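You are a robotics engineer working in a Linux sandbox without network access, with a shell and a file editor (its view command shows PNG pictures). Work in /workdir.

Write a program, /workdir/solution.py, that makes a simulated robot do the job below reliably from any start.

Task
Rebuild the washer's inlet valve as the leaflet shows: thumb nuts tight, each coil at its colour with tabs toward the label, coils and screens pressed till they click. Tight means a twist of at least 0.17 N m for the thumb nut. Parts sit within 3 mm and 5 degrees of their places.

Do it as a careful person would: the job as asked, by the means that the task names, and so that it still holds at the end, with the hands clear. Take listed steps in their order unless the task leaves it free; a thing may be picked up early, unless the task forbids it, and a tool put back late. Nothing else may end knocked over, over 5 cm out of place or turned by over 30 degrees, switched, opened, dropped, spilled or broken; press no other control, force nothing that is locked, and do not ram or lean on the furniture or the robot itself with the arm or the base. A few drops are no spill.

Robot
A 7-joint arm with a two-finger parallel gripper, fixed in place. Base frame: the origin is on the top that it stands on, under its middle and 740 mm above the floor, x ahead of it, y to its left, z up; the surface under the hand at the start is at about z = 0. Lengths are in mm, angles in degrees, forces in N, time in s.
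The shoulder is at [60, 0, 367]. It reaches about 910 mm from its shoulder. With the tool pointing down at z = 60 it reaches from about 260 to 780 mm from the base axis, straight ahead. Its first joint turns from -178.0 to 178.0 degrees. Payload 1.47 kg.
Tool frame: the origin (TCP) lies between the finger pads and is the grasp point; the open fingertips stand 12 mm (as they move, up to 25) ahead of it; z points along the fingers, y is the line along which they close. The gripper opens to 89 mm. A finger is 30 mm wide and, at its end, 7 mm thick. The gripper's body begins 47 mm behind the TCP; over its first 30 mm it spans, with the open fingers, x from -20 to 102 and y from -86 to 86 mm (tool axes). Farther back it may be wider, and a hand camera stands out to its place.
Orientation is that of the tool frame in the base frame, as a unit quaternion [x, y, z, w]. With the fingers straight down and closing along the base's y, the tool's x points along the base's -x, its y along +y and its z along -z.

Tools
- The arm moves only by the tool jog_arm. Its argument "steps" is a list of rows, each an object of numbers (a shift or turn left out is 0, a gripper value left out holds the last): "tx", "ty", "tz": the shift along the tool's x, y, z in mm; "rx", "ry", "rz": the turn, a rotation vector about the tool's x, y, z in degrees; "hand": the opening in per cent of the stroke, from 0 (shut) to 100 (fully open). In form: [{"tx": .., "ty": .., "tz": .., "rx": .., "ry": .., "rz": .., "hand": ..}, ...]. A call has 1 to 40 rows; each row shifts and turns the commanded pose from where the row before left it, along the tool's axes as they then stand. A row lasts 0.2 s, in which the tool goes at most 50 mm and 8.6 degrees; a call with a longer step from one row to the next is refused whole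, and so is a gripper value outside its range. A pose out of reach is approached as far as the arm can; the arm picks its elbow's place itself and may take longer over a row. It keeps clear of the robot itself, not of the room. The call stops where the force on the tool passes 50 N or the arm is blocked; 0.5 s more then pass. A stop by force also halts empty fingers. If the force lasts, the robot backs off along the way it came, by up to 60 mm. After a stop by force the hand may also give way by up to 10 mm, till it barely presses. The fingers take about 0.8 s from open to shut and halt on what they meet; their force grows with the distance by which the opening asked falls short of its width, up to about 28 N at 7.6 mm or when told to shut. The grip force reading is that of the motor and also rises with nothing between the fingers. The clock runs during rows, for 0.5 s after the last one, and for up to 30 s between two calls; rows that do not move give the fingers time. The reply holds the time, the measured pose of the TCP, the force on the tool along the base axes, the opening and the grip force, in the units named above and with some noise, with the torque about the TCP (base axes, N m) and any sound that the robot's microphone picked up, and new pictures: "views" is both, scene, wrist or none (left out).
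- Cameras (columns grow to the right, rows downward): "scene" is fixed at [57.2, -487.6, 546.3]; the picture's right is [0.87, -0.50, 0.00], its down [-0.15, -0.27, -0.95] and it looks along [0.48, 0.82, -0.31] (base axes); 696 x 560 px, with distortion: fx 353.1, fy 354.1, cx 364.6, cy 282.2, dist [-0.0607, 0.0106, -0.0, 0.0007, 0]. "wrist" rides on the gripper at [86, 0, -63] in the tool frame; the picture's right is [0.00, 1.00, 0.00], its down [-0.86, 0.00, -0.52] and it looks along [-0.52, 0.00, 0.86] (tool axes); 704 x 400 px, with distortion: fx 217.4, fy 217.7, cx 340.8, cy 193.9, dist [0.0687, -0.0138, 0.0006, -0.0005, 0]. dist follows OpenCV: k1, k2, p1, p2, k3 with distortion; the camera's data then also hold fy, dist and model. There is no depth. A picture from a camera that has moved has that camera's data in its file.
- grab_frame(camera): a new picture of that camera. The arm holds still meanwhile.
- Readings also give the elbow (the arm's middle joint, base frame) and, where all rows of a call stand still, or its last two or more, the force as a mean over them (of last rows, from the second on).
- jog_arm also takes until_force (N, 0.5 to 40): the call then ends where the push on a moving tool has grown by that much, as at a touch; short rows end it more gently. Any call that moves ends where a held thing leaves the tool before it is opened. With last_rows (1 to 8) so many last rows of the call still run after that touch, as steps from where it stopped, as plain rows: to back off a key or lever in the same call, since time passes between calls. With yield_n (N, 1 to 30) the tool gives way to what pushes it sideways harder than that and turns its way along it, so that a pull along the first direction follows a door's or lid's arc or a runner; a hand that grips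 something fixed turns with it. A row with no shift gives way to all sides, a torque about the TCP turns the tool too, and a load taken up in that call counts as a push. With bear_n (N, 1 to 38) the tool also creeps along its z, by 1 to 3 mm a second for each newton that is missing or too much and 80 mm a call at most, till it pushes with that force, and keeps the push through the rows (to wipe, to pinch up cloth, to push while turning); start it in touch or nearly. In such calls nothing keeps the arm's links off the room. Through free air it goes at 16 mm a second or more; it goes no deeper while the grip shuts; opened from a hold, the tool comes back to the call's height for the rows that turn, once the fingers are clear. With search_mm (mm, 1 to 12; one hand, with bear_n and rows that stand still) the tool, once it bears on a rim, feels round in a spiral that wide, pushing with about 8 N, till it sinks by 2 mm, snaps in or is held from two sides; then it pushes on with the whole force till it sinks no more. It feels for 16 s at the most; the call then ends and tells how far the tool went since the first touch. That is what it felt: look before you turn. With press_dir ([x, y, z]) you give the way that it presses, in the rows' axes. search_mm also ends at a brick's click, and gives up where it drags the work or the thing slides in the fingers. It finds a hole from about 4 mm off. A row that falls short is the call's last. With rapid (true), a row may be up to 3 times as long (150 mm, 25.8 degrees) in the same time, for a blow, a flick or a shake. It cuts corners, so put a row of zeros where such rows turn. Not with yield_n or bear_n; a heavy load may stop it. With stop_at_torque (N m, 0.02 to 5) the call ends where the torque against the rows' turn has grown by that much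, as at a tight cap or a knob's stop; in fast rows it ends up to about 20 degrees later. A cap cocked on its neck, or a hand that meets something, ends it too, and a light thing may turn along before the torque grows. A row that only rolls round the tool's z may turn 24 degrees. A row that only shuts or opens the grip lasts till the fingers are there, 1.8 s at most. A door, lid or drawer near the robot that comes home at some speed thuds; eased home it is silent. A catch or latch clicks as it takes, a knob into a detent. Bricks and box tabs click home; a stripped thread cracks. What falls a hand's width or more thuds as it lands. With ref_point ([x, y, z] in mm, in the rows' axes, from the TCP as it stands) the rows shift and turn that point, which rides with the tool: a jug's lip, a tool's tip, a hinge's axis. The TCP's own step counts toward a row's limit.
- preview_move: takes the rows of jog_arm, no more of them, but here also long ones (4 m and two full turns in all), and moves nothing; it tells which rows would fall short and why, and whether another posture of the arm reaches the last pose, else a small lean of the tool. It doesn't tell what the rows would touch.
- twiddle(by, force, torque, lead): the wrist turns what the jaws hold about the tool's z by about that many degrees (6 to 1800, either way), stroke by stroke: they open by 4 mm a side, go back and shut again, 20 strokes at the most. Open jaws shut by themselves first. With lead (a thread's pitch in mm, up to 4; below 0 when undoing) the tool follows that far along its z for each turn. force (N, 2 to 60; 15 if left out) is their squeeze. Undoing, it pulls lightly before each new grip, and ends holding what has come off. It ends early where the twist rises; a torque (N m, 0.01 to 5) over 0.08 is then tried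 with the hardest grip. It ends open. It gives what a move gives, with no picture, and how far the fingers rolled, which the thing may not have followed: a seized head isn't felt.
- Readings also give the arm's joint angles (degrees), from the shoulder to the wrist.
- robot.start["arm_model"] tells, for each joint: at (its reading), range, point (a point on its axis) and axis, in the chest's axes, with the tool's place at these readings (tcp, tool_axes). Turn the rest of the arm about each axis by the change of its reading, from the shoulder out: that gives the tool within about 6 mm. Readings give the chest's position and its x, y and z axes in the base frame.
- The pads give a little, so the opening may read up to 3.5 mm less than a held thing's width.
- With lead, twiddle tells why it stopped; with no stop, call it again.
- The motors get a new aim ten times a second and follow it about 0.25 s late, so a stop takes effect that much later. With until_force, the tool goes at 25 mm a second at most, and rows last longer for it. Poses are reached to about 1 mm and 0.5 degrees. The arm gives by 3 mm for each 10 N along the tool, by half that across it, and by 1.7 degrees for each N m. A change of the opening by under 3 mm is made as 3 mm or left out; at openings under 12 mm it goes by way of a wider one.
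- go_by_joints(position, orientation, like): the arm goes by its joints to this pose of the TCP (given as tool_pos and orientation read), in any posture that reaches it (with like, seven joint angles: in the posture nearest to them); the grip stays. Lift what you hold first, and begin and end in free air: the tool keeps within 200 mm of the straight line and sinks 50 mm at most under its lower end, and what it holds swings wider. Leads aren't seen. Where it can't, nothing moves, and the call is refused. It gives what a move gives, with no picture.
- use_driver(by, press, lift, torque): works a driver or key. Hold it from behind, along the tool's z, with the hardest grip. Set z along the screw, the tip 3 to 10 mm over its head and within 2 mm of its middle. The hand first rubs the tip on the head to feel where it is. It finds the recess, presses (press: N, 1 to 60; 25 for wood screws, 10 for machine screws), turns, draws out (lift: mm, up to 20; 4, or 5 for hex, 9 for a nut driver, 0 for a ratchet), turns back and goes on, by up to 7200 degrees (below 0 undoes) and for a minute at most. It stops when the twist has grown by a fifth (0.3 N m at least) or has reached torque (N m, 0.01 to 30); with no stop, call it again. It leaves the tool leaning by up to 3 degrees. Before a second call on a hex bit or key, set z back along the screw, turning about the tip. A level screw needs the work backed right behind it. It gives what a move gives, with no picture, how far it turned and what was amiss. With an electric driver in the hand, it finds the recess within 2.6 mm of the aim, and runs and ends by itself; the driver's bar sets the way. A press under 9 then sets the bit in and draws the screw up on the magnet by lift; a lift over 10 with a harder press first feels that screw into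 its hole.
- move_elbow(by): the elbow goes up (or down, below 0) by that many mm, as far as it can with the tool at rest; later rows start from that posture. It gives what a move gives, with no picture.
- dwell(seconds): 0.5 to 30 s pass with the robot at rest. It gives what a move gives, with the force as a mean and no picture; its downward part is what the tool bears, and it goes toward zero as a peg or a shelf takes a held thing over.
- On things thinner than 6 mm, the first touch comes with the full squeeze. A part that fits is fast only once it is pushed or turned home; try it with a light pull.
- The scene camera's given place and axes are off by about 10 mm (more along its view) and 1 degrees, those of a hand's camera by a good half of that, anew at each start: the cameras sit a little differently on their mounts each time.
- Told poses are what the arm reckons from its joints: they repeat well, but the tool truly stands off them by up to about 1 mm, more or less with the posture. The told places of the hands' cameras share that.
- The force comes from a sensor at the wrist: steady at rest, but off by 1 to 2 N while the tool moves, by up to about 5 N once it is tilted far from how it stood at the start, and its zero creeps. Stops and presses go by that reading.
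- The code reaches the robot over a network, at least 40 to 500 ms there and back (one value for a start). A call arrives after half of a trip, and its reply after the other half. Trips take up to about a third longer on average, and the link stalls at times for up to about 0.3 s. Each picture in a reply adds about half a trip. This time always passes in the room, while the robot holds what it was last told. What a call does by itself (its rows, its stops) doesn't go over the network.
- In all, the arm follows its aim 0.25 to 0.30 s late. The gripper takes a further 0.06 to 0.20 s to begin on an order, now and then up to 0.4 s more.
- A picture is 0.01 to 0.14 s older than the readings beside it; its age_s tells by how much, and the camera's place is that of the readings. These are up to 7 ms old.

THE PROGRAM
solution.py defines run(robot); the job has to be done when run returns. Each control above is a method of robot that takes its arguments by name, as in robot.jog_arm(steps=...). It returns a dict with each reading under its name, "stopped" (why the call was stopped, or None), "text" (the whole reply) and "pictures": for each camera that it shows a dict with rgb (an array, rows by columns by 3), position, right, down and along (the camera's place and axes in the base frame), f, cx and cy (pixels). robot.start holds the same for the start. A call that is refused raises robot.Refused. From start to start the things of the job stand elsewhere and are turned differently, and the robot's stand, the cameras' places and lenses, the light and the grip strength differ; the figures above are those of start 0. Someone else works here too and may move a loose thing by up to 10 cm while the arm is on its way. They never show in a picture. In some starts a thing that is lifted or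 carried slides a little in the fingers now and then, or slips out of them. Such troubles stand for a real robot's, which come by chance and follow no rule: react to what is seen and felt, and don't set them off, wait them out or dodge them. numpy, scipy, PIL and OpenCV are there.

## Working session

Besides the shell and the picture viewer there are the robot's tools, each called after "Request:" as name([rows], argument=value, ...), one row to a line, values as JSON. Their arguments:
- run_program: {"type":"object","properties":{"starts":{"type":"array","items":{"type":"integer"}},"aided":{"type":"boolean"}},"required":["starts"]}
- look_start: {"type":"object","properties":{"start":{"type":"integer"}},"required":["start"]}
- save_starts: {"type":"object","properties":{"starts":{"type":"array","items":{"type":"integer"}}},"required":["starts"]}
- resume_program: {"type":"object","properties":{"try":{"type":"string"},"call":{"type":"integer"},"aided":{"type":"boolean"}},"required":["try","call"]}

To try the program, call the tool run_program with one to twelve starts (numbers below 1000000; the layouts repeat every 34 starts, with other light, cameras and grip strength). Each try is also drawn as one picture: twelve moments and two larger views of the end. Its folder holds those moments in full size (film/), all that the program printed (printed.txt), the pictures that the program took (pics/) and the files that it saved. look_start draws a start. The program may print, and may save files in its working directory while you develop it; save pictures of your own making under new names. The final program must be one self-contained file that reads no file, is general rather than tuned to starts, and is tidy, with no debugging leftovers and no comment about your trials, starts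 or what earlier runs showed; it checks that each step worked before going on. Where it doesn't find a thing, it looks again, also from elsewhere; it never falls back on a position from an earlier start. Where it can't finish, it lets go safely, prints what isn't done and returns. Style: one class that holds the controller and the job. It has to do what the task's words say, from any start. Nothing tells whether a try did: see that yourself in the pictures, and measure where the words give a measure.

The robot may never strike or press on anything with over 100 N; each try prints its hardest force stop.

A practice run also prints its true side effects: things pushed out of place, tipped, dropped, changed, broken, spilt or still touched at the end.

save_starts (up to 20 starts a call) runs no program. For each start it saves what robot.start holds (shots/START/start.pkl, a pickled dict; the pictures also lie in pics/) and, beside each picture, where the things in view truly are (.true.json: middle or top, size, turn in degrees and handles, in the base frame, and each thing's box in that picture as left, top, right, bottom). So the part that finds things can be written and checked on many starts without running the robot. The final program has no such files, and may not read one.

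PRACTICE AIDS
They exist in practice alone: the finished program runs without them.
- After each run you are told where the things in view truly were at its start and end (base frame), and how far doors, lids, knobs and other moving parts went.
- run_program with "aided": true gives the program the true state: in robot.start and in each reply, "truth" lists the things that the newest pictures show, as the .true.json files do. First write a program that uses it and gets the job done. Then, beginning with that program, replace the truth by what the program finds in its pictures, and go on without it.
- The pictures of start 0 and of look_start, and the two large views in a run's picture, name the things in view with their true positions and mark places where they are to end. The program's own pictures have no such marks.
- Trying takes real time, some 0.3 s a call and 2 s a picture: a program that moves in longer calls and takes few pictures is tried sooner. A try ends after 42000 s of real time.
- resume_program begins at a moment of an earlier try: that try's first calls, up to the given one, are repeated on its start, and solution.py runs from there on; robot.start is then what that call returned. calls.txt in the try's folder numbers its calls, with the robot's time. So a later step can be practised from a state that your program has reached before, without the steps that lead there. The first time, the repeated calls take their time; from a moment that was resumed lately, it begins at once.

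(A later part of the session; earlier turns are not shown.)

```bash
cd /workdir/dev && cat p3_arm.py; cat devlog.py t4.py mk.sh seg.sh
```

```text
# --------------------------------------------------------------------------- the robot

WRIST = [cylinder(50, -300, -85), box(-21, 21, -66, 66, -85, -48), box(62, 104, -20, 20, -125, -46)]
PLATFORM = [box(-135, 135, -130, 215, 60, 109)]
CARRY_HEIGHT, SAFE_HEIGHT, EASY_REACH = 150.0, 400.0, 580.0
THREAD_PITCH = 0.8
# The twist (N m) asked of each run of three turns; it is less at last, in case the fingers slip on the nut.
NUT_TORQUES = (0.24, 0.24, 0.24, 0.24, 0.21, 0.19)
ATTEMPTS = 8


class ValveBuilder:
    """Drives the arm and rebuilds the valve."""

    def __init__(self, robot):
        self.robot = robot
        self.clicked = False
        self.note(robot.start)
        self.aim_p, self.aim_R = self.p, self.R
        model, chest = robot.start["arm_model"], np.array(robot.start["chest position"], float)
        self.joint_zero, self.joint_range = np.array(model["at"]), np.array(model["range"])
        self.joint_points, self.joint_axes = np.array(model["point"]) + chest, np.array(model["axis"])
        self.zero_p, self.zero_R = np.array(model["tcp"]) + chest, np.array(model["tool_axes"]).T
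        self.shoulder = self.joint_points[0]
        camera = robot.start["pictures"]["wrist"]
        self.camera_at, self.camera_along = (camera["position"] - self.p) @ self.R, camera["along"] @ self.R
        self.mount, self.gains = np.zeros(6), np.ones(3)
        self.valve = None
        self.tall = np.zeros((0, 3))
        # Parts: lying about, as they stood when taken, as last known before they went missing, and on the valve.
        self.loose, self.taken, self.missed, self.fitted = [], [], [], []
        self.held = None

    # ----------------------------------------------------------------------- kinematics

    def forward(self, joints):
        """The tool's pose and the joints' points and axes at these joint angles."""
        R, p, points, axes = np.eye(3), np.zeros(3), [], []
        for point, axis, angle in zip(self.joint_points, self.joint_axes, joints - self.joint_zero):
            points.append(R @ point + p)
            axes.append(R @ axis)
            spin = turn(axis * angle)
            p, R = p + R @ (point - spin @ point), R @ spin
        return R @ self.zero_p + p, R @ self.zero_R, np.array(points), np.array(axes)

    def posture(self, p, R, margin=1.0):
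        """Joint angles for a pose with the elbow straight up, or None if it's beyond easy reach."""
        joints = np.array([heading(p - 247 * R[:, 2] - self.shoulder), 10, 0, 115, 0, 55, 0])
        joints[6] = wrap(heading(self.forward(joints)[1][:, 1]) - heading(R[:, 1]))
        free = [0, 1, 3, 4, 5, 6]
        for _ in range(40):
            now_p, now_R, points, axes = self.forward(joints)
            error = np.r_[p - now_p, 200 * cv2.Rodrigues(R @ now_R.T)[0].ravel()]
            if norm(error) < 0.3:
                joints[6] = wrap(joints[6])
                room = np.minimum(joints - self.joint_range[:, 0], self.joint_range[:, 1] - joints)
                return joints if room.min() > margin and joints[3] > 39 + margin else None
            slopes = np.vstack([np.cross(axes, now_p - points).T, 200 * axes.T])[:, free]
            step = np.degrees(np.linalg.solve(slopes.T @ slopes + 50 * np.eye(6), slopes.T @ error))
            joints[free] += step * min(1, 20 / np.abs(step).max())
        return None

    # ----------------------------------------------------------------------- moving

    def note(self, reply):
        self.reply = reply
        self.p, self.R = np.array(reply["tool_pos"], float), Rotation.from_quat(reply["orientation"]).as_matrix()
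        self.opening = reply["gripper_width"]
        self.clicked |= bool(re.search("snap|click", str(reply.get("heard"))))
        return reply

    def rows_to(self, p, R, step, turn_step=8.0):
        shift, spin = p - self.aim_p, turn_of(self.aim_R.T @ R)
        count = int(max(1, np.ceil(norm(shift) / step), np.ceil(norm(spin) / turn_step)))
        rows = [np.r_[shift @ (self.aim_R @ turn(spin * i / count)), spin] / count for i in range(count)]
        return [dict(zip(("tx", "ty", "tz", "rx", "ry", "rz"), map(float, row))) for row in rows]

    def glide(self, p, R=None, step=30.0, settle=0, **options):
        """Moves the tool in a straight line; says whether it got there without a stop."""
        R = self.aim_R if R is None else R
        rows = self.rows_to(p, R, step) + [{}] * settle
        for first in range(0, len(rows), 40):
            reply = self.note(self.robot.jog_arm(steps=rows[first:first + 40], **options))
            if "on the row's line" in str(reply["stopped"]):
                way = (p - self.aim_p) / max(norm(p - self.aim_p), 1e-6)
                self.aim_p = self.aim_p + way * (way @ (self.p - self.aim_p))
                self.adopt_pose(1.5, 0.7)
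                return False
            if reply["stopped"] or "out of reach" in reply["text"]:
                self.adopt_pose()
                return False
        self.aim_p, self.aim_R = p, R
        return True

    def adopt_pose(self, shift=0.0, angle=0.0):
        """Takes the measured pose as the commanded one where they differ by more than this."""
        if norm(self.p - self.aim_p) > shift:
            self.aim_p = self.p
        if norm(turn_of(self.aim_R.T @ self.R)) > angle:
            self.aim_R = self.R

    def swing(self, p, R):
        """Goes through free air to a pose, elbow up; says whether it got there."""
        joints = self.posture(p, R)
        if joints is None:
            return False
        try:
            self.note(self.robot.go_by_joints(position=p.tolist(), like=joints.tolist(),
                                              orientation=Rotation.from_matrix(R).as_quat().tolist()))
        except self.robot.Refused:
            return False
        self.aim_p, self.aim_R = p, R
        self.adopt_pose(4, 2)
        return not self.reply["stopped"] and norm(self.p - p) < 4

    def set_opening(self, width):
        self.note(self.robot.jog_arm(steps=[{"hand": float(np.clip(width / 0.89, 0, 100))}]))

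    # ----------------------------------------------------------------------- keeping clear

    def on_valve(self, seat):
        return placed(seat, self.valve.p, self.valve.R)

    def assembly(self):
        """The valve and the parts that are on it."""
        return [self.valve] + [self.on_valve(seat) for seat in self.fitted]

    def in_hand(self):
        """The held part where it now is, as a list of none or one."""
        return [placed(self.held, self.p, self.R)] if self.held else []

    def obstacles(self):
        """Points on all that the hand must miss, each with a berth to give it."""
        groups = [(self.tall, 22), (outline(PLATFORM, self.p, 2)[0], 3)]
        for thing in self.loose + (self.assembly() if self.valve else []):
            groups.append((outline(SHAPES[thing.kind], 1e3 * X, 3)[0] @ thing.R.T + thing.p, 0))
        return np.vstack([np.c_[points, np.full(len(points), berth)] for points, berth in groups])

    @staticmethod
    def clearance(obstacles, p, R, opening, load=()):
        """How far the hand at this pose stays from the obstacles, up to 60 mm."""
        local = (obstacles[:, :3] - p) @ R
        near = (norm(local[:, :2]) < 200) & (local[:, 2] < 130)
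        gaps = distance(hand_shape(opening) + WRIST + list(load), local[near]) - obstacles[near, 3]
        return gaps.min(initial=60.0)

    def route(self, p, R):
        """Where to leave and where to arrive for a swing to a pose: as low as has room all the way."""
        obstacles, load, best = self.obstacles(), [], (-np.inf, None)
        if self.held:
            corners = grid(*np.transpose(bounds(self.held.kind))) @ self.held.R.T + self.held.p
            load = [Solid(False, corners.min(0), corners.max(0), None)]
        for height in CARRY_HEIGHT + np.array([0, 40, 90, 150, 220, 290]) + (self.valve.p[2] if self.valve else 0):
            ends = [(at - axes[:, 2] * min(0, at[2] - height) / axes[2, 2], axes)
                    for at, axes in ((self.aim_p, self.aim_R), (p, R))]
            first, last = (self.posture(*end) for end in ends)
            if last is None:
                continue
            way = np.linspace(self.reply["joint angles"] if first is None else first, last, 16)
            room = [self.clearance(obstacles, *self.forward(joints)[:2], self.opening, load) for joints in way]
            if min(room) > 15:
                return ends[0][0], ends[1][0]
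            best = max(best, (min(room), (ends[0][0], ends[1][0])), key=lambda item: item[0])
        return best[1] if best[0] > 0 else None

    def travel(self, p, R):
        """Backs out along the tool, swings over and comes in along the tool; says whether it got there."""
        ends = self.route(p, R) if self.posture(p, R) is not None else None
        if ends is None:
            return False
        arrived = ((norm(ends[0] - self.aim_p) < 1 or self.glide(ends[0])) and self.swing(ends[1], R)
                   and (norm(p - ends[1]) < 0.1 or self.glide(p, step=20)))
        if not arrived and re.search("passed its limit|blocked", str(self.reply["stopped"])):
            self.glide(np.r_[self.aim_p[:2], SAFE_HEIGHT], step=5, until_force=8)
        return arrived

    # ----------------------------------------------------------------------- looking

    def look(self):
        """A wrist picture, taken once the arm is still."""
        self.note(self.robot.jog_arm(steps=[{}], views="wrist"))
        view = make_view(self.reply["pictures"]["wrist"], self.mount, self.gains)
        view.cover = [(hand_shape(self.opening), self.p, self.R)]
        return view

    def views_of(self, target, stances):
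        """Pictures of target from those stances (range, roll, lean) that have room; roll 0 faces the robot."""
        for range_, roll, lean in stances:
            R = tool_axes(heading(self.shoulder - target) + roll, lean)
            p = target - R @ (self.camera_at + range_ * self.camera_along)
            if self.clearance(self.obstacles(), p, R, self.opening) > 16 and self.travel(p, R):
                yield self.look()

    def spot_valve(self):
        """Looks down from high up, farther and farther to both sides, till the valve is seen."""
        start = heading(self.p - self.shoulder)
        self.glide(np.r_[self.aim_p[:2], SAFE_HEIGHT], step=45)
        for reach, bearing in product((450, 600, 300), (0, -30, 30, -65, 65, -100, 100, -140, 140)):
            target = self.shoulder * [1, 1, 0] + turn(Z * (start + bearing)) @ X * reach
            for view in self.views_of(target, [(500, 0, -22)]):
                valve, score = detect_valve(view, 0)
                log('spot', valve, score)
                if score > 0.42:
                    self.valve = valve
                    return
        raise RuntimeError("the valve is nowhere to be seen")

    def stereo_sets(self):
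        """Pictures from high over the valve in four directions, each with two more from a step aside."""
        sets = []
        for view in self.views_of(self.valve.p, [(520, roll, -22) for roll in (135, 45, -45, -135)]):
            sets.append([view])
            origin = self.aim_p
            for axis in view.R.T[:2]:
                self.glide(origin + 50 * axis * np.sign(axis @ (self.shoulder - origin)))
                sets[-1].append(self.look())
        if len(sets) < 2:
            raise RuntimeError("the valve's surroundings can't be seen")
        return sets

    def map_surroundings(self, sets):
        """Finds what stands tall around the valve: points on which two sets of pictures agree."""
        for view in sum(sets, []):
            remount(view, self.mount)
        clouds, agreed = [], []
        for views in sets:
            points = stereo_points(*views)
            offsets = points - self.valve.p
            clouds.append(points[(offsets[:, 2] > 60) & (offsets[:, 2] < 330) & (norm(offsets[:, :2]) > 110)
                                 & (distance(PLATFORM, points) > 40)])
        for i, points in enumerate(clouds):
            rest = cKDTree(np.vstack(clouds[:i] + clouds[i + 1:]))
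            agreed.append(points[rest.query_ball_point(points, 35, return_length=True) > 8])
        self.tall = np.vstack(agreed)
        face = self.tall[self.tall[:, 2] > self.valve.p[2] + 90]
        if len(face) > 50:
            self.tall = np.vstack([self.tall, leaflet_through(face, self.valve.p[2])])
        log('tall', len(sets), len(self.tall))

    def calibrate(self):
        """Views the valve from several sides to find both its place and the camera's true seat."""
        sightings = []

        def misfit(x):
            errors, R = [x[:3] / 10, x[3:6] / 0.6, x[9:11] / 0.08], turn(x[9:] * [1, 1, 0]) @ turn(Z * x[11])
            for each, seen in sightings:
                remount(each, x[:6])
                seen = placed(seen, each.p, each.R)
                errors += [(seen.p + 40 * seen.R[:, 2] - x[6:9] - 40 * R[:, 2]) / 0.25, turn_of(seen.R @ R.T) / 0.12]
            return np.concatenate(errors)

        stances = [(190, 0, -10), (160, 100, 0), (160, 130, -25), (160, 20, 5), (160, -70, -25), (160, -110, 0),
                   (180, -40, 0), (180, 60, -15), (200, 150, -10), (200, -150, -10), (220, 50, 0), (220, 0, -30)]
        for view in self.views_of(self.valve.p + 45 * Z, stances):
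            valve, score = match_valve(view, self.valve, 30 if len(sightings) < 3 else 12, 2)
            log('match', score, valve)
            if score < 0.45:
                continue
            valve = fit([view], valve, [5, 5, 5], [1, 1, 2], reaches=(2.5, 2, 1.5, 1.25, 1))
            sightings.append((view, relative(valve, view.p, view.R)))
            solved = least_squares(misfit, np.r_[self.mount, valve.p, 0, 0, heading(valve.R[:, 0])],
                                   loss="soft_l1", f_scale=2)
            self.mount, self.valve = solved.x[:6], Thing("valve", solved.x[6:9], turn(Z * solved.x[11]))
            log('calib', edge_score(view, valve), self.mount, self.valve.p, solved.x[9:], np.abs(solved.fun).max())
            if np.abs(solved.fun).max() > 8:
                sightings.pop(int(np.abs(solved.fun[8:]).argmax() // 6))
            elif len(sightings) >= 6:
                break
        if len(sightings) < 4:
            raise RuntimeError("the valve can't be seen well enough from close by")


import pickle, time, traceback
_LOG = open('log.txt', 'w')
def _f(a):
    if isinstance(a, Thing): return f'<{a.kind} {_f(a.p)} t{angle_between(a.R[:,2],Z):.0f} yaw{heading(a.R[:,0]):.1f}>'
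    if isinstance(a, np.ndarray): return '[' + ' '.join(f'{x:.2f}' for x in a.ravel()) + ']'
    if isinstance(a, (float, np.floating)): return f'{a:.2f}'
    if isinstance(a, (list, tuple)) and a and not isinstance(a[0], (int,str)): return '(' + ', '.join(_f(x) for x in a) + ')'
    return str(a)
def log(*a):
    _LOG.write(f'#{Spy.n} ' + ' '.join(_f(x) for x in a) + '\n'); _LOG.flush()
class Spy:
    n = 0; job = None
    KNOWN = {'stopped','text','time_s','tool_pos','orientation','force','wrist_torque','gripper_width','finger_force','joint angles','elbow','chest position','chest axes','truth','pictures',"joints allow a turn about the tool's z of",'mean force'}
    def __init__(s, r):
        s.r = r; s.start = r.start; s.Refused = r.Refused; s.f = open('spy.txt', 'w'); s.truth = r.start.get('truth')
    def __getattr__(s, name):
        def call(**k):
            Spy.n += 1
            d = {a: b for a, b in k.items() if a not in ('steps', 'orientation', 'like', 'position')}
            if 'steps' in k:
                d['n'] = len(k['steps'])
                for key in ('tx','ty','tz','rx','ry','rz'):
                    v = sum(r.get(key, 0) for r in k['steps'])
                    if abs(v) > 0.005: d[key] = round(v, 2)
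                h = [round(r['hand']) for r in k['steps'] if 'hand' in r]
                if h: d['hand'] = h[-1]
            if 'position' in k: d['p'] = _f(np.array(k['position']))
            ds = ' '.join(f'{a}={b}' for a, b in d.items())
            try: rep = getattr(s.r, name)(**k)
            except s.r.Refused as x:
                s.f.write(f'#{Spy.n} {name} {ds} REFUSED {x}\n'); s.f.flush(); raise
            extra = {a: b for a, b in rep.items() if a not in s.KNOWN and not a.startswith('stopped in')}
            st = (rep.get('stopped') or '').replace("; the commanded pose now lies on the row's line, as far along as the tool got", '').replace('the force on the tool changed by as much as was asked', 'force')
            s.f.write(f"#{Spy.n} {rep.get('time_s')} {name} {ds} -> {rep.get('tool_pos')} F{rep.get('force')} T{rep.get('wrist_torque')} w{rep.get('gripper_width')} g{rep.get('finger_force')} {st} {extra or ''}" + (f" J{rep.get('joint angles')}" if name in ('go_by_joints','twiddle') else '') + '\n'); s.f.flush()
            if rep.get('pictures'):
                s.truth = rep.get('truth')
                j = Spy.job
                state = {a: [tuple(t) for t in getattr(j, a)] for a in ('loose', 'fitted')} if j else {}
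                if j: state.update(tall=j.tall.astype(np.float16), mount=j.mount, gains=j.gains, valve=j.valve and tuple(j.valve), held=j.held and tuple(j.held))
                pickle.dump((dict(rep), state), open(f'v{Spy.n:04d}.pkl', 'wb'))
            return rep
        return call
def truth(kind=None,p=None):
    T=[t for t in (Spy.me.truth or []) if kind is None or t['name'].endswith(kind)]
    if p is not None: T=sorted(T,key=lambda t:norm(t['centre']-p))[:1]
    if T: log('      TRUE',' | '.join(f"{t['name']} {t['centre']} y{t.get('yaw')} t{t.get('tilt')} {t.get('foot_top_z')}" for t in T))
def truth(kind=None,p=None):
    T=[t for t in (Spy.me.truth or []) if kind is None or t['name'].endswith(kind)]
    if p is not None: T=sorted(T,key=lambda t:norm(t['centre']-p))[:1]
    if T: log('      TRUE',' | '.join(f"{t['name']} {t['centre']} y{t.get('yaw')} t{t.get('tilt')} {t.get('foot_top_z')}" for t in T))
ValveBuilder.experiment=lambda b,seats:None
def run(robot):
    robot=Spy(robot); Spy.me=robot; b=ValveBuilder(robot); Spy.job=b
    pickle.dump(robot.start.get('truth'),open('truth0.pkl','wb'))
    b.rebuild()
cd /workdir/dev; cat p1_geom.py p2_find.py p3_arm.py p4_job.py devlog.py ${1:-t4.py} > ../solution.py; python3 -m py_compile ../solution.py
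#!/bin/sh
# seg.sh run from to [spy]
f=/workdir/runs/$1/${4:-log}.txt
awk -v a=$2 -v b=$3 '{n=substr($1,2)+0} /^#/ && n>=a && n<=b' $f | grep -v " cand " | sed 's/z\[-\?0.00 -\?0.00 1.00\] //g' | cut -c1-${W:-190}
```

```bash
cd /workdir/dev && cat p1_geom.py
```

```text
"""Rebuilds a washer's inlet valve with a 7-joint arm and its wrist camera.

Lengths are in mm, angles in degrees and forces in N, in the base frame unless said otherwise.
"""
import re
from collections import namedtuple
from contextlib import suppress
from itertools import chain, cycle, islice, permutations, product
from types import SimpleNamespace

import cv2
import numpy as np
from scipy.optimize import least_squares
from scipy.spatial import cKDTree
from scipy.spatial.transform import Rotation

# --------------------------------------------------------------------------- shapes

X, Y, Z = np.eye(3)

# A thing is a named shape at a place p with axes R. A shape is a list of upright cylinders and
# boxes, given by two corners; one without height is a mark or a hole's edge.
Thing = namedtuple("Thing", "kind p R")
Solid = namedtuple("Solid", "round low high tint")


def cylinder(radius, z0, z1, x=0.0, y=0.0, tint=None):
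    return Solid(True, np.array([x - radius, y - radius, z0], float),
                 np.array([x + radius, y + radius, z1], float), tint)


def box(x0, x1, y0, y1, z0, z1, tint=None):
    return Solid(False, np.array([x0, y0, z0], float), np.array([x1, y1, z1], float), tint)


CUPS, STUDS, PORTS = (-40.0, 0.0, 40.0), (-80.0, 80.0), (-32.0, 32.0)
PORT_Y, LABEL_Y, LABEL_Z = 52.0, -45.2, 14.5
LEAFLET_SIZE, LEAFLET_SLOPE = (420.0, 193.0, 265.0), 1.7
COLOURS = ("red", "yellow", "blue")
COILS = tuple(colour + " coil" for colour in COLOURS)

SHAPES = {
    "valve": [box(-100, 100, -61.5, 71.5, 0, 13.2), box(-62.6, 62.6, -60.2, -37.9, LABEL_Z, LABEL_Z)]
    + [box(x - 17, x + 17, LABEL_Y - 5.3, LABEL_Y + 5.3, LABEL_Z, LABEL_Z) for x in CUPS]
    + [cylinder(r, z0, z1, x) for x in CUPS for r, z0, z1 in ((17, 14, 47), (13.5, 47, 47))]
    + [cylinder(r, z0, z1, x, PORT_Y) for x in PORTS for r, z0, z1 in ((12.2, 36, 50), (9.85, 50, 50))]
    + [cylinder(r, z0, z1, x) for x in STUDS for r, z0, z1 in ((9, 14, 47), (2.5, 47, 61))],
    "diaphragm": [cylinder(12.1, 0.5, 3.5, tint="orange"), cylinder(5.9, 3.5, 12, tint="white")],
    "guide tube": [cylinder(12.4, 0, 3, tint="white"), cylinder(9, 3, 11, tint="white"),
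                   cylinder(5.4, 11, 38.7, tint="white"), cylinder(4, 40, 40)],
    "retainer plate": [box(-93, 93, -16.8, 16.8, 0, 1.3), box(-93, 93, -16.8, -15.3, 1.3, 7.5),
                       box(-93, 93, 15.3, 16.8, 1.3, 7.5)]
    + [cylinder(10, 1.3, 1.3, x) for x in CUPS] + [cylinder(3.4, 1.3, 1.3, x) for x in STUDS],
    "thumb nut": [cylinder(6, 0, 7.6), cylinder(11.5, 7.6, 16.9, tint="brass"), cylinder(2.55, 16.9, 16.9)],
    "screen": [cylinder(8.8, 0, 8.4), cylinder(12.4, 8.4, 10.3, tint="green"), cylinder(7.6, 10.3, 19.9)],
    "coil body": [box(-13.4, 13.4, -13.8, 13.8, 0, 24)],
    "coil tabs": [box(-8.8, 8.8, -13.7, -8.6, 24, 27.9, tint="black"),
                  box(2, 8.2, -11.7, -10.9, 27.9, 35.7), box(-8.2, -2, -11.7, -10.9, 27.9, 35.7)],
}
SHAPES.update({colour + " coil": [SHAPES["coil body"][0]._replace(tint=colour), box(-13.8, 13.8, -8.8, 8.8, 0.4, 23),
                                  cylinder(6, 0, 0), cylinder(6, 24, 24), *SHAPES["coil tabs"]] for colour in COLOURS})
# A shape's core is what looks the same from above however the shape is turned about its axis.
SHAPES.update({kind + " core": [solid for solid in shape
                                if solid.round and solid.high[2] and not (solid.low + solid.high)[:2].any()]
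               for kind, shape in SHAPES.items()})

# How a part is handled: its width at the grip, the fingertips' height over its base, in how many ways it may be
# turned on its seat (0 for any), the seat's height, the rise that clears the seat, the height over the seat under
# which it has gone in, and its height in its tray.
Handling = namedtuple("Handling", "width grip_z ways seat_z entry inside tray_z")
HANDLING = {
    "diaphragm": Handling(12.0, 3.6, 0, 40.0, 7.0, 5.0, 5.0),
    "guide tube": Handling(11.0, 16.0, 0, 44.0, 9.0, 1.8, 5.0),
    "retainer plate": Handling(33.6, 1.0, 2, 47.0, 37.0, 5.5, 13.0),
    "thumb nut": Handling(23.0, 8.0, 0, 48.5, 13.0, 9.8, 5.0),
    "screen": Handling(16.0, 10.4, 0, 42.0, 8.0, 4.5, 5.0),
    **dict.fromkeys(COILS, Handling(28.0, 9.0, 1, 55.5, 29.0, 10.0, 5.0)),
}
# These are gripped with the fingertips resting on their flange.
FLANGED = ("diaphragm", "screen")
# These are pressed home: the fingers' opening for it, and the point on the part that lies between their tips.
PRESSED = {"screen": (18.5, np.array([0, 0, 10.3])), **dict.fromkeys(COILS, (15.0, np.array([0, 8.5, 24])))}
# The leans of the tool at which the wrist and the camera stay off the table.
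LEANS = np.arange(-58, 31, 4)

# Each tint's hue, how far from it a hue may lie, and the least saturation.
TINTS = {"red": (1, 18, 0.1), "orange": (14, 13, 0.3), "yellow": (54, 12, 0.15), "green": (132, 35, 0.2),
         "blue": (215, 25, 0.2), "brass": (45, 22, 0.1)}


def turn(vector):
    """The rotation matrix of a rotation vector."""
    return cv2.Rodrigues(np.radians(np.asarray(vector, float)))[0]


def turn_of(matrix):
    """The rotation vector of a rotation matrix."""
    return Rotation.from_matrix(matrix).as_rotvec(degrees=True)


def norm(vectors):
    return np.linalg.norm(vectors, axis=-1)


def heading(vector):
    return float(np.degrees(np.arctan2(vector[1], vector[0])))


def angle_between(a, b):
    return float(np.degrees(np.arccos(np.clip(a @ b, -1, 1))))


def wrap(angle):
    return (angle + 180) % 360 - 180


def grid(*axes):
    return np.stack(np.meshgrid(*axes, indexing="ij"), -1).reshape(-1, len(axes)).astype(float)


def spread(limit, step):
    count = int(round(limit / step))
    return np.arange(-count, count + 1) * step


def bounds(kind):
    return np.min([solid.low for solid in SHAPES[kind]], 0), np.max([solid.high for solid in SHAPES[kind]], 0)


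def middle_of(thing):
    return thing.p + thing.R @ np.mean(bounds(thing.kind), 0)


def has_fallen(thing):
    return thing.R[2, 2] < 0.5


def spun(thing, vector):
    """The thing turned about its middle."""
    pivot, spin = middle_of(thing), turn(vector)
    return Thing(thing.kind, pivot + spin @ (thing.p - pivot), spin @ thing.R)


def placed(thing, p, R):
    """A thing given in a frame at p with axes R, in the base frame."""
    return Thing(thing.kind, p + R @ thing.p, R @ thing.R)


def relative(thing, p, R):
    """A thing as seen from a frame at p with axes R."""
    return Thing(thing.kind, (thing.p - p) @ R, R.T @ thing.R)


def overlap(a, b):
    """Whether, seen from above, the middle of either thing lies on the other."""
    def covers(thing, point):
        low, high = bounds(thing.kind)
        local = ((point - middle_of(thing)) * [1, 1, 0]) @ thing.R
        return (np.abs(local) < (high - low) / 2 + 6).all()

    return covers(a, middle_of(b)) or covers(b, middle_of(a))


def tool_axes(yaw, lean=0.0):
    """Fingers down, the camera looking along yaw; a positive lean swings the tips that way."""
    return turn(Z * yaw) @ turn(-Y * lean) @ np.diag([-1.0, 1.0, -1.0])


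def righting_lean(held_axes):
    """The lean of the tool that brings a part, held with these axes, nearest to upright."""
    return max(range(LEANS[0], LEANS[-1] + 1), key=lambda lean: (tool_axes(0, lean) @ held_axes)[2, 2])


def tip_reach(opening):
    """How far the fingertips stand ahead of the TCP: they swing on 50 mm links."""
    return float(np.sqrt(50 ** 2 - ((opening - 20) / 2) ** 2) - 25)


def hand_shape(opening):
    """The fingers and their links, in the tool frame."""
    tip, half, solids = tip_reach(opening), opening / 2, []
    for wide, outer, z0, z1 in ((15, 7, tip - 16, tip), (15, 13, tip - 38, tip - 16),
                                (16, 24, tip - 58, tip - 38), (18, 40, tip - 90, tip - 58)):
        solids += [box(-wide, wide, half, half + outer, z0, z1), box(-wide, wide, -half - outer, -half, z0, z1)]
    return solids


def outline(shape, eye, spacing):
    """Points on a shape's edges and silhouettes as seen from eye, with their tangents."""
    points, tangents = [], []

    def add_line(a, b):
        length = norm(b - a)
        count = int(min(length / spacing, 6 + length / (4 * spacing)))
        if count:
            points.append(a + (b - a) * ((np.arange(count) + 0.8) / (count + 0.6))[:, None])
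            tangents.append(np.tile((b - a) / length, (count, 1)))

    for solid in shape:
        middle, half = (solid.low + solid.high) / 2, (solid.high - solid.low) / 2
        levels = {solid.low[2], solid.high[2]}
        if solid.round:
            a = np.linspace(0, 2 * np.pi, max(10, int(2 * np.pi * half[0] / spacing)), endpoint=False)
            for z in levels:
                points.append(np.c_[middle[0] + half[0] * np.cos(a), middle[1] + half[0] * np.sin(a), 0 * a + z])
                tangents.append(np.c_[-np.sin(a), np.cos(a), 0 * a])
            towards = (eye - middle)[:2]
            a = np.arctan2(towards[1], towards[0]) + np.array([-1, 1]) * np.arccos(min(1, half[0] / norm(towards)))
            corners = middle[:2] + half[0] * np.c_[np.cos(a), np.sin(a)]
        else:
            corners = middle[:2] + half[:2] * np.array([[-1, -1], [1, -1], [1, 1], [-1, 1]])
            for z in levels:
                for i in range(4):
                    add_line(np.r_[corners[i - 1], z], np.r_[corners[i], z])
        for corner in corners:
            add_line(np.r_[corner, solid.low[2]], np.r_[corner, solid.high[2]])
    return np.vstack(points), np.vstack(tangents)


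def hidden(shape, points, eye, grow):
    """Which points the shape, grown by a margin, hides from eye."""
    sight = eye - points
    sight[np.abs(sight) < 1e-9] = 1e-9
    result = np.zeros(len(points), bool)
    for solid in shape:
        if solid.low[2] == solid.high[2]:
            continue
        a, b = (solid.low - grow - points) / sight, (solid.high + grow - points) / sight
        enter, leave = np.minimum(a, b), np.maximum(a, b)
        if solid.round:
            radius = (solid.high[0] - solid.low[0]) / 2 + grow
            offset = (points - (solid.low + solid.high) / 2)[:, :2]
            square, mixed = (sight[:, :2] ** 2).sum(1), (offset * sight[:, :2]).sum(1)
            root = np.sqrt(np.maximum(mixed ** 2 - square * ((offset ** 2).sum(1) - radius ** 2), 0))
            enter[:, :2], leave[:, :2] = ((-mixed - root) / square)[:, None], ((-mixed + root) / square)[:, None]
        result |= np.maximum(enter.max(1), 0) < np.minimum(leave.min(1), 1)
    return result


def distance(shape, points):
    """The signed distance of each point from a shape."""
    result = np.full(len(points), np.inf)
    for solid in shape:
        offset, half = np.abs(points - (solid.low + solid.high) / 2), (solid.high - solid.low) / 2
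        excess = np.c_[norm(offset[:, :2]) - half[0], offset[:, 2] - half[2]] if solid.round else offset - half
        result = np.minimum(result, norm(np.maximum(excess, 0)) + np.minimum(excess.max(1), 0))
    return result


# --------------------------------------------------------------------------- pictures

def make_view(picture, mount, gains):
    """A picture with its corrected colours and camera, and its edge directions."""
    smooth = cv2.GaussianBlur(np.float32(picture["rgb"] * gains), (0, 0), 0.6)
    dx, dy = (cv2.Sobel(smooth, -1, *order, scale=1 / 8) for order in ((1, 0), (0, 1)))
    xx, yy, xy = (dx * dx).sum(2), (dy * dy).sum(2), (dx * dy).sum(2)
    view = SimpleNamespace(
        rgb=smooth, edges=np.dstack([xx - yy, 2 * xy]) / (xx + yy + 60)[..., None], cover=[],
        told_p=np.array(picture["position"], float),
        told_R=turn(turn_of(np.array([picture["right"], picture["down"], picture["along"]], float).T)),
        focal=np.array([picture["f"], picture.get("fy", picture["f"])]),
        centre=np.array([picture["cx"], picture["cy"]]), dist=np.array(picture.get("dist", np.zeros(5)), float))
    remount(view, mount)
    return view


def remount(view, mount):
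    view.p, view.R = view.told_p + view.told_R @ mount[:3], view.told_R @ turn(mount[3:])


def project(view, points):
    """Pixels of points; those behind or far beside the camera land outside the picture."""
    local = (points - view.p) @ view.R
    depth = np.maximum(local[..., 2], 1e-3)
    x, y = local[..., 0] / depth, local[..., 1] / depth
    r2 = x * x + y * y
    k1, k2, p1, p2, k3 = view.dist
    gain = 1 + r2 * (k1 + r2 * (k2 + r2 * k3))
    pixels = np.stack([x * gain + 2 * p1 * x * y + p2 * (r2 + 2 * x * x),
                       y * gain + 2 * p2 * x * y + p1 * (r2 + 2 * y * y)], -1) * view.focal + view.centre
    pixels[r2 > 3.6] = -100
    return pixels


def rays(view, pixels):
    """The directions in which pixels look, scaled to a depth of one."""
    matrix = np.array([[view.focal[0], 0, view.centre[0]], [0, view.focal[1], view.centre[1]], [0, 0, 1]])
    flat = cv2.undistortPoints(np.asarray(pixels, float).reshape(-1, 1, 2), matrix, view.dist)[:, 0]
    return np.c_[flat, np.ones(len(flat))] @ view.R.T


def in_picture(view, pixels, margin=4):
    return ((pixels > margin) & (pixels < np.array(view.rgb.shape[1::-1]) - 1 - margin)).all(-1)


def sample(image, pixels, mode=cv2.INTER_LINEAR):
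    return cv2.remap(image, pixels.astype(np.float32), None, mode)


def unobstructed(view, points, others=()):
    """Which points lie in the picture, clear of the fingers and of the other things."""
    clear = in_picture(view, project(view, points))
    for shape, p, R in view.cover + [(SHAPES[other.kind], other.p, other.R) for other in others]:
        clear &= ~hidden(shape, (points - p) @ R, (view.p - p) @ R, 0.4)
    return clear


def seen_edges(view, thing, others=(), spacing=2.0):
    """A thing's visible edge points and their normals in the picture."""
    shape, eye = SHAPES[thing.kind], (view.p - thing.p) @ thing.R
    points, tangents = outline(shape, eye, spacing)
    keep = ~hidden(shape, points, eye, -0.25)
    points, tangents = points[keep] @ thing.R.T + thing.p, tangents[keep] @ thing.R.T
    keep = unobstructed(view, points, others)
    along = project(view, points[keep] + 0.1 * tangents[keep]) - project(view, points[keep])
    return points[keep], along[:, ::-1] * [1, -1] / (norm(along)[:, None] + 1e-9)


def edge_scores(view, thing, shifts, others=(), spacing=2.0):
    """For each shift of a thing, how well its edges lie on the picture's (about 0 to 1)."""
    points, normals = seen_edges(view, thing, others, spacing)
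    if len(points) < 12:
        return np.zeros(len(shifts))
    doubled = np.c_[normals[:, 0] ** 2 - normals[:, 1] ** 2, 2 * normals[:, 0] * normals[:, 1]]
    return np.concatenate([(sample(view.edges, project(view, points + some[:, None])) * doubled).sum(2).mean(1)
                           for some in np.array_split(shifts, len(shifts) // 400 + 1)])


def edge_score(view, thing, others=()):
    return float(edge_scores(view, thing, np.zeros((1, 3)), others)[0])


def best_shift(view, guesses, shifts, others=(), spacing=3.0):
    """The best of several guesses at a thing, each tried at all the shifts."""
    scores = np.array([edge_scores(view, guess, shifts, others, spacing) for guess in guesses])
    i, j = np.unravel_index(scores.argmax(), scores.shape)
    return guesses[i]._replace(p=guesses[i].p + shifts[j])


def nearest_edges(view, pixels, normals, reach):
    """Offsets along the normals to the best edge within reach, and weights for them."""
    steps = np.arange(-reach - 0.5, reach + 0.51, 0.25)
    profile = sample(view.rgb, pixels[:, None] + normals[:, None] * steps[:, None], cv2.INTER_CUBIC)
    slope, steps = norm(profile[:, 4:] - profile[:, :-4]), steps[3:-3]
    before, here, after = slope[:, :-2], slope[:, 1:-1], slope[:, 2:]
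    merit = np.sqrt(here) * ((here >= before) & (here > after) & (here > 6)) * np.exp(-0.7 * (steps / reach) ** 2)
    best = np.arange(len(pixels)), merit.argmax(1)
    bend = np.minimum(before[best] - 2 * here[best] + after[best], -1e-6)
    offsets = steps[best[1]] + np.clip(0.125 * (before[best] - after[best]) / bend, -0.25, 0.25)
    return offsets, (merit[best] > 0) * here[best] / (here[best] + 12)


def fit(views, thing, shift_play, turn_play, others=(), axes=np.eye(3), reaches=(2.5, 2.0, 1.5, 1.25)):
    """Fits a thing's edges to the pictures'. The plays say how freely it may move along or about the axes."""
    play, moved = np.r_[shift_play, turn_play] + 1e-6, np.zeros(6)
    for reach in reaches:
        pivot, rows = middle_of(thing), [np.zeros((0, 8))]
        for view in views:
            points, normals = seen_edges(view, thing, others)
            if len(points) >= 12:
                pixels = project(view, points)
                motions = list(axes.T) + [np.cross(np.radians(axis), points - pivot) for axis in axes.T]
                slopes = [((project(view, points + 0.01 * m) - pixels) * normals).sum(1) * 100 for m in motions]
                rows.append(np.array([*slopes, *nearest_edges(view, pixels, normals, reach)]).T)
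        rows = np.vstack(rows)
        slopes, offsets, weights, step = rows[:, :6], rows[:, 6], rows[:, 7], np.zeros(6)
        for scale in (reach, reach / 2, reach / 3, reach / 4):
            trust = weights / (1 + ((offsets - slopes @ step) / scale) ** 2)
            step = np.linalg.solve(slopes.T * trust @ slopes + np.diag(play ** -2.0),
                                   slopes.T * trust @ offsets - moved / play ** 2)
        moved += step
        thing = spun(thing, axes @ step[3:])
        thing = thing._replace(p=thing.p + axes @ step[:3])
    return thing
```

```bash
cd /workdir/dev && cat p2_find.py; cat show.py tr.py off.py
```

```text
# --------------------------------------------------------------------------- finding things

def has_tint(colours, tint, saturation=0.0):
    """Which pixels of an image have that tint."""
    hue, chroma, value = np.moveaxis(cv2.cvtColor(np.float32(colours) / 255, cv2.COLOR_RGB2HSV), -1, 0)
    if tint == "white":
        return (chroma < 0.24) & (value > 0.3)
    middle, width, least = TINTS[tint]
    glare = (value > 0.85) & (chroma < 0.3) & (tint == "brass")
    return (np.abs(wrap(hue - middle)) < width) & (chroma > max(least, saturation)) | glare


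def tint_shares(view, thing, others=()):
    """For each of a thing's tints, the share of its visible surface that shows it. Black is duller than the rest."""
    shape, shares, vivid = SHAPES[thing.kind], [], np.inf
    angles = np.radians(np.arange(15, 360, 30))
    for solid in (solid for solid in shape if solid.tint):
        ring = np.c_[np.cos(angles), np.sin(angles)]
        ring /= 1 if solid.round else np.abs(ring).max(1)[:, None]
        points = np.vstack([np.c_[ring * r, 0 * angles + z] for r, z in ((0.75, 1), (1, 0), (0.75, -1))])
        points = (solid.low + solid.high + points * (solid.high - solid.low)) / 2
        points = points[~hidden(shape, points, (view.p - thing.p) @ thing.R, -0.25)] @ thing.R.T + thing.p
        points = points[unobstructed(view, points, others)]
        if len(points):
            colours = sample(view.rgb, project(view, points)[None])
            if solid.tint == "black":
                shares.append(0.35 + 0.3 * np.mean(np.ptp(colours, axis=2) < 0.6 * vivid))
            else:
                shares.append(has_tint(colours, solid.tint).mean())
                vivid = np.percentile(np.ptp(colours, axis=2), 75)
    return shares


def likeness(view, thing, others=()):
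    """How well a thing's edges and tints match the picture (about 0 to 1)."""
    return edge_score(view, thing, others) * 2 * min([0.5] + tint_shares(view, thing, others))


def blobs(view, tint, level, saturation=0.27):
    """The middles of the well saturated patches of a tint, taken to lie at that height."""
    _, _, stats, middles = cv2.connectedComponentsWithStats(np.uint8(has_tint(view.rgb, tint, saturation)))
    directions = rays(view, middles)[1:][stats[1:, cv2.CC_STAT_AREA] > 8]
    return [view.p + ray * (level - view.p[2]) / ray[2] for ray in directions if ray[2] < -0.3]


def sight_axes(view, point):
    """Axes whose z is the line of sight to a point."""
    along = (point - view.p) / norm(point - view.p)
    right = np.cross(view.R[:, 1], along)
    right /= norm(right)
    return np.array([right, np.cross(along, right), along]).T


def match_valve(view, guess, span, yaw_span, fitted=(), others=()):
    """The valve fitted to a picture, searched for within span of a guess, and its score."""
    def around(valve):
        return [placed(part, valve.p, valve.R) for part in fitted] + list(others)

    axes, step = sight_axes(view, guess.p), max(1.5, norm(guess.p - view.p) / 110)
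    for shifts, yaws in ((grid(spread(span, step), spread(span, step), spread(span, 3 * step)), spread(yaw_span, 2)),
                         (grid(spread(1, 0.5), spread(1, 0.5), spread(2, 1)) * step, spread(1, 1))):
        guess = best_shift(view, [spun(guess, Z * yaw) for yaw in yaws], shifts @ axes.T, around(guess), 5.0)
    seen = fit([view], guess, [5, 5, 5], [0.3, 0.3, 2], around(guess), reaches=(2.5, 2, 1.5, 1.25, 1))
    return seen, edge_score(view, seen, around(seen))


def detect_valve(view, level, fitted=(), others=()):
    """The likeliest valve in a picture and its score, starting from the red and blue on its label."""
    guesses = []
    for red, blue in product(blobs(view, "red", level + LABEL_Z), blobs(view, "blue", level + LABEL_Z)):
        for red_x, blue_x in permutations(CUPS, 2):
            scale = abs(blue_x - red_x) / max(norm(blue - red), 1)
            if abs(scale - 1) < 0.15:
                R = turn(Z * heading((blue - red) * (blue_x - red_x)))
                guesses.append(Thing("valve", (red + blue) / 2 - R @ [(red_x + blue_x) / 2, LABEL_Y, LABEL_Z], R))
    return max((match_valve(view, guess, 16, 4, fitted, others) for guess in guesses),
               key=lambda match: match[1], default=(None, 0.0))


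def in_full_view(view, thing, others=()):
    """Whether most of a thing lies in the picture and is hidden by nothing."""
    points = grid(*np.linspace(*bounds(thing.kind), 5)[1:4].T) @ thing.R.T + thing.p
    return unobstructed(view, points, others).mean() > 0.7


def detect(view, kind, centre, radius, others=()):
    """Upright parts of a kind that may stand within radius of centre, at its height, with their likeness."""
    tile, peaks, found = grid(spread(15, 1.5), spread(15, 1.5), [0]), [], []
    spots = centre + grid(spread(radius, 30), spread(radius, 30), [0])
    for spot in spots[(norm(spots - centre) <= radius + 15) & in_picture(view, project(view, spots), 12)]:
        scores = edge_scores(view, Thing(kind + " core", spot, np.eye(3)), tile)
        peak = Thing(kind, spot + tile[scores.argmax()], np.eye(3))
        if scores.max() > 0.3 and max(tint_shares(view, peak)[:1], default=1) > 0.25:
            peaks.append((scores.max(), peak))
    ways = HANDLING[kind].ways
    for _, peak in sorted(peaks, key=lambda item: -item[0])[:12]:
        for yaws in np.arange(0, 360 / ways, 6 / ways).reshape(4, -1) if ways else [[0]]:
            part = best_shift(view, [spun(peak, Z * yaw) for yaw in yaws], grid(spread(1, 1), spread(1, 1), [0]))
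            part = fit([view], part, [2, 2, 0], [0, 0, 3 * (ways > 0)], others, reaches=(2, 1.5))
            if in_full_view(view, part, others):
                found.append((likeness(view, part, others), part))
                if kind == "retainer plate":
                    part = match_askew(view, part)
                    found.append((likeness(view, part, others) - 0.1, part))
    return found


def match_askew(view, plate):
    """The plate fitted to a picture in case it lies off its rests, or with one end on something."""
    sight = plate.p - view.p
    guesses = [spun(plate, plate.R[:, 1] * pitch) for pitch in spread(12, 3)]
    plate = best_shift(view, guesses, np.outer(spread(14, 2), sight / sight[2]))
    return fit([view], plate, [3, 3, 3], [0, 3, 3], axes=plate.R)


def resting_poses(kind, spot):
    """A coil on its base, on each of its sides and on its tabs, its body over a spot."""
    for pitch, roll, height in [(0, 0, 12), (155, 270, 16.7)] + [(90, roll, 13.8) for roll in range(0, 360, 90)]:
        R = turn(Y * pitch) @ turn(Z * roll)
        yield Thing(kind, spot + height * Z - 12 * R[:, 2], R)


def detect_dropped(view, kind, centre, radius, others=()):
    """Like detect, for a coil that may lie any way up; gives only the likeliest."""
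    found, spots = detect(view, kind, centre, radius, others), []
    for saturation in (0.5, 0.3):
        patches = blobs(view, SHAPES[kind][0].tint, centre[2] + 18, saturation)
        for patch in sorted(patches, key=lambda point: norm(point - centre)):
            spot = Thing(kind, patch - 18 * Z, np.eye(3))
            if norm(spot.p - centre) < radius + 35 and not any(overlap(spot, other) for other in [*spots, *others]):
                spots.append(spot)
    shifts = grid(spread(15, 1.5), spread(15, 1.5), [0])
    for spot in spots[:4]:
        coils = [best_shift(view, [spun(pose, Z * yaw) for yaw in yaws], shifts)
                 for pose in resting_poses(kind, spot.p) for yaws in np.arange(0, 360, 10).reshape(4, -1)]
        coils = [fit([view], coil, [3, 3, 1], [3, 3, 5], reaches=(4, 3, 3, 2, 1.5)) for coil in coils]
        best = max(coils, key=lambda coil: (edge_score(view, coil) - 0.25) * len(seen_edges(view, coil)[0]))
        if in_full_view(view, best, others) and min(tint_shares(view, best), default=0) > 0.2:
            found.append((edge_score(view, best, others) - 0.12 * abs(best.R[2, 2]), best))
    return sorted(found, key=lambda item: -item[0])[:1]


def stereo_points(first, *shifted):
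    """Points on the edges in a picture, placed by pictures from beside it that look the same way."""
    rows, columns = np.nonzero(cv2.Canny(np.uint8(first.rgb), 20, 45))
    found = []
    for pixels in np.array_split(np.c_[columns, rows][::len(rows) // 14000 + 1, None], 20):
        points, cost = first.p + rays(first, pixels)[:, None] / np.linspace(1e-5, 1 / 170, 120)[:, None], 0
        for view in shifted:
            seen = project(view, points)
            for offset in grid(spread(3, 1.5), spread(3, 1.5)):
                cost += np.abs(sample(view.rgb, seen + offset) - sample(first.rgb, pixels + offset)) @ np.ones(3)
        best = cost.argmin(1)
        rival = np.where(np.abs(np.arange(cost.shape[1]) - best[:, None]) > 4, cost, np.inf).min(1)
        found.append(points[np.arange(len(points)), best][cost.min(1) < 0.7 * rival])
    return np.vstack(found)


def leaflet_through(points, level):
    """Points all over the leaflet and its stand, wherever it may be, given some on its leaning face."""
    def misfit(yaw):
        feet = (points @ turn(Z * yaw))[:, 0] - (points[:, 2] - level) / LEAFLET_SLOPE
        return np.abs(feet - np.median(feet)), np.median(feet)

    yaw = min(range(360), key=lambda each: np.median(misfit(each)[0]))
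    errors, foot = misfit(yaw)
    left, right = np.percentile((points @ turn(Z * yaw))[errors <= 3 * np.median(errors), 1], [2, 98])
    width, depth, height = LEAFLET_SIZE
    y, z = grid(np.arange(min(left, right - width), max(right, left + width), 15), np.linspace(60, height, 15)).T
    return np.vstack([np.c_[foot + x, y, z + level] for x in (z / LEAFLET_SLOPE, depth + 0 * z)]) @ turn(Z * yaw).T


exec(open('/workdir/dev/off.py').read())
# show.py out run:call[,call..] ...   (centre crop around the TCP)
out=sys.argv[1]; ims=[]; half=int(os.environ.get('H',70)); sc=int(os.environ.get('S',3))
for a in sys.argv[2:]:
    r,cs=a.split(':')
    for c in cs.split(','):
        v=load(f'/workdir/runs/{r}/v{int(c):04d}.pkl')
        if half:
            u=project(v,(v.tp+v.tR[:,2]*float(os.environ.get('D',30)))[None])[0]
            im=draw(v,[],sc,np.r_[u-half,u+half]).copy()
        else: im=draw(v,[],sc).copy()
        cv2.putText(im,f'{r[-3:]}:{c}',(4,14),0,.5,(0,255,255),1); ims.append(im)
tile(ims,int(os.environ.get('C',3)),out)
import pickle,sys,glob,numpy as np
# tr.py run kind from to : true poses of a kind in successive pictures (only changes)
r,kind,a,b=sys.argv[1:5]; seen=set()
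for f in sorted(glob.glob(f'/workdir/runs/{r}/v*.pkl')):
    n=int(f[-8:-4])
    if int(a)<=n<=int(b):
        for t in pickle.load(open(f,'rb'))[0].get('truth') or []:
            k=(t['name'],tuple(t['centre']),t.get('yaw'),t.get('tilt'))
            if kind in t['name'] and k not in seen: seen.add(k); print(n,*k)
import pickle,glob,time,sys,os
for f in ("p1_geom.py","p2_find.py"):
    if os.path.exists('/workdir/dev/'+f): exec(open('/workdir/dev/'+f).read())
np.set_printoptions(precision=2,suppress=True,linewidth=170)
def load(f,mount=None,g=None):
    rep,st=pickle.load(open(f,'rb')); m=st['mount'] if mount is None else mount
    v=make_view(rep['pictures']['wrist'],m,st.get('gains',np.ones(3)) if g is None else g); v.rep=rep; v.st=st; v.raw=rep['pictures']['wrist']['rgb']
    v.tp=np.array(rep['tool_pos'],float); v.tR=Rotation.from_quat(rep['orientation']).as_matrix()
    v.cover=[(hand_shape(rep['gripper_width']),v.tp,v.tR)]
    return v
def true_things(T):
    z0=[t for t in T if t['name']=='inlet valve body'][0]['foot_top_z'][0]; out=[]
    for t in T:
        k=t['name'].replace('inlet screen','screen')
        if k in SHAPES: out.append(Thing(k,np.r_[t['centre'][:2],z0+(13 if 'plate' in k else 5)],turn(Z*t['yaw'])))
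    return out
def draw(v,things,sc=2,box=None):
    im=cv2.resize(np.ascontiguousarray(v.raw[:,:,::-1]),None,fx=sc,fy=sc,interpolation=cv2.INTER_CUBIC)
    for i,t in enumerate(things):
        for p in project(v,seen_edges(v,t)[0]): cv2.circle(im,tuple(np.round((p+.5)*sc-.5).astype(int)),0 if sc<3 else 1,[(255,0,255),(0,255,0),(255,255,0)][i%3],-1)
    if box is not None: x0,y0,x1,y1=(np.maximum(box,0)*sc).astype(int); im=im[y0:y1,x0:x1]
    return im
def tile(ims,cols,out):
    H=max(i.shape[0] for i in ims);W=max(i.shape[1] for i in ims); rows=(len(ims)+cols-1)//cols
    M=np.zeros((H*rows,W*cols,3),np.uint8)
    for k,i in enumerate(ims): M[k//cols*H:k//cols*H+i.shape[0],k%cols*W:k%cols*W+i.shape[1]]=i
    cv2.imwrite(out,M)
S9=(1,2,3,5,6,11,12,30)
def run9(s):
    fs=sorted(glob.glob(f'/workdir/runs/009_start{s}/v*.pkl')); st=pickle.load(open(fs[-1],'rb'))[1]
    return [load(f,st['mount']) for f in fs],pickle.load(open(f'/workdir/runs/009_start{s}/truth0.pkl','rb')),st
def held_of(v):
    return placed(Thing(*v.st['held']),v.tp,v.tR)
def crop(v,things,sc=4,half=40,over=True):
    u=project(v,middle_of(things[0])[None])[0]
    return draw(v,things if over else [],sc,np.r_[u-half,u+half])
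```

```bash
cd /workdir/dev && W=170 ./seg.sh 020_start117 0 130 | head -90
```

```text
#3 spot <valve [289.53 -419.41 2.69] t0 yaw-27.4> 0.62
#27 tall 4 3539
#30 match 0.72 <valve [287.93 -420.02 -0.47] t0 yaw-27.5>
#30 calib 0.56 [-0.00 -0.00 0.00 -0.04 0.40 0.15] [286.39 -420.67 -0.38] [0.00 -0.01 -27.50] 0.67
#34 match 0.70 <valve [291.71 -409.06 -1.72] t0 yaw-27.5>
#34 calib 0.09 [-1.82 7.47 3.62 -0.00 0.41 -0.07] [284.10 -412.66 -1.08] [-0.01 -0.04 -27.27] 0.75
#38 match 0.77 <valve [283.62 -413.15 -1.72] t0 yaw-27.3>
#38 calib 0.70 [-1.86 7.00 4.85 0.04 0.47 -0.15] [284.01 -412.83 -2.60] [-0.04 -0.03 -27.20] 1.62
#42 match 0.74 <valve [283.61 -412.85 -2.75] t0 yaw-27.1>
#42 calib 0.74 [-2.00 7.08 4.62 0.04 0.49 -0.23] [283.93 -412.81 -2.41] [-0.03 -0.03 -27.09] 1.45
#46 match 0.71 <valve [284.50 -411.83 -2.55] t0 yaw-27.0>
#46 calib 0.68 [-2.20 6.82 5.42 0.12 0.53 -0.35] [284.04 -412.59 -3.33] [0.00 -0.09 -26.95] 1.60
#50 match 0.72 <valve [283.96 -412.90 -3.21] t0 yaw-26.9>
#50 calib 0.72 [-2.13 6.82 5.51 0.12 0.52 -0.30] [284.02 -412.65 -3.39] [-0.01 -0.09 -27.00] 1.64
#50 tall 4 3620
#54 label [168.96 161.14 146.32] {'red': array([1., 0., 0.]), 'yellow': array([0., 1., 0.]), 'blue': array([0., 0., 1.])}
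#54 ===== diaphragm -40.00 15.94
#59 grip [347.05 -586.38 30.05] -243.91 [0.00 0.00 -1.00]
#65 sight 0.85 <diaphragm [346.65 -586.15 1.61] t0 yaw-0.0> False
#67 sighted <diaphragm [346.66 -586.19 1.65] t0 yaw-0.0>
#67       TRUE diaphragm [347.0, -586.0, 10.0] y90.0 t0 [3.0, 16.0]
#69 sighted <diaphragm [346.63 -586.23 1.76] t0 yaw-0.0>
#69       TRUE diaphragm [347.0, -586.0, 10.0] y90.0 t0 [3.0, 16.0]
#72 touched <diaphragm [347.31 -587.45 3.86] t0 yaw0.0>
#78 held (0.59, [-0.09 -0.02 0.00], [-0.00 0.00 -0.00]) (0.62, [-3.89 0.04 3.22], [0.00 -11.01 0.00]) 0.60
#78       TRUE diaphragm [249.0, -393.0, 111.0] y93.0 t0 [104.0, 117.0]
#78 valve 0.73 [-0.24 -0.09 0.00] 0.05
#80 held (0.55, [-0.11 0.01 0.00], [0.00 0.00 -0.00]) (0.58, [-3.51 0.07 4.08], [0.00 -0.66 0.00]) 0.54
#80       TRUE diaphragm [248.0, -393.0, 60.0] y93.0 t0 [54.0, 67.0]
#80 valve 0.72 [-0.13 0.43 0.00] -0.01
#82 lower [0.75 -0.74 5.45] (0.00, -0.60, 0.20) None
#82 height 5.45
#84 lower [1.75 -0.64 7.35] (-0.30, -0.40, -0.50) None
#84 height 7.35
#86 lower [-0.85 -0.84 8.25] (0.50, -0.50, -0.30) None
#86 height 8.25
#88 lower [1.45 1.06 8.85] (-0.20, -1.50, 0.00) None
#88 height 8.85
#90 lower [-0.25 -2.04 5.45] (0.10, 0.10, 0.00) None
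#90 height 5.45
#92 lower [0.05 1.76 9.35] (-0.30, -0.70, 0.40) None
#92 height 9.35
#94 lower [1.65 -1.24 5.35] (-0.10, 0.00, 0.10) None
#94 height 5.35
#94 TROUBLE the diaphragm doesn't go in
#95 ===== diaphragm -40.00 24.89
#100 set down <diaphragm [347.46 -587.43 3.96] t0 yaw3.7>
#106 grip [347.70 -586.13 30.05] -263.85 [0.00 0.00 -1.00]
#112 sight 0.80 <diaphragm [347.23 -586.20 1.61] t0 yaw0.0> False
#114 sighted <diaphragm [347.23 -586.37 2.16] t0 yaw0.0>
#114       TRUE diaphragm [348.0, -586.0, 10.0] y94.0 t0 [3.0, 16.0]
#116 sighted <diaphragm [347.22 -586.22 1.97] t0 yaw0.0>
#116       TRUE diaphragm [348.0, -586.0, 10.0] y94.0 t0 [3.0, 16.0]
#119 touched <diaphragm [347.35 -587.20 3.56] t0 yaw0.0>
#125 held (0.59, [0.17 -0.01 0.00], [-0.00 -0.00 0.00]) (0.71, [-4.59 0.04 6.47], [0.00 1.64 -0.00]) 0.56
#125       TRUE diaphragm [248.0, -394.0, 111.0] y127.0 t0 [104.0, 117.0]
#125 valve 0.76 [0.17 -0.25 0.00] -0.02
#127 held (0.51, [0.26 -0.03 0.00], [-0.00 -0.00 0.00]) (0.66, [-4.30 -0.01 5.94], [-0.00 -0.52 0.00]) 0.46
#127       TRUE diaphragm [248.0, -393.0, 60.0] y127.0 t0 [54.0, 67.0]
#127 valve 0.77 [0.06 0.13 0.00] 0.02
#129 lower [-0.20 0.42 5.45] (-0.10, -0.60, 0.60) None
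#129 height 5.45
```

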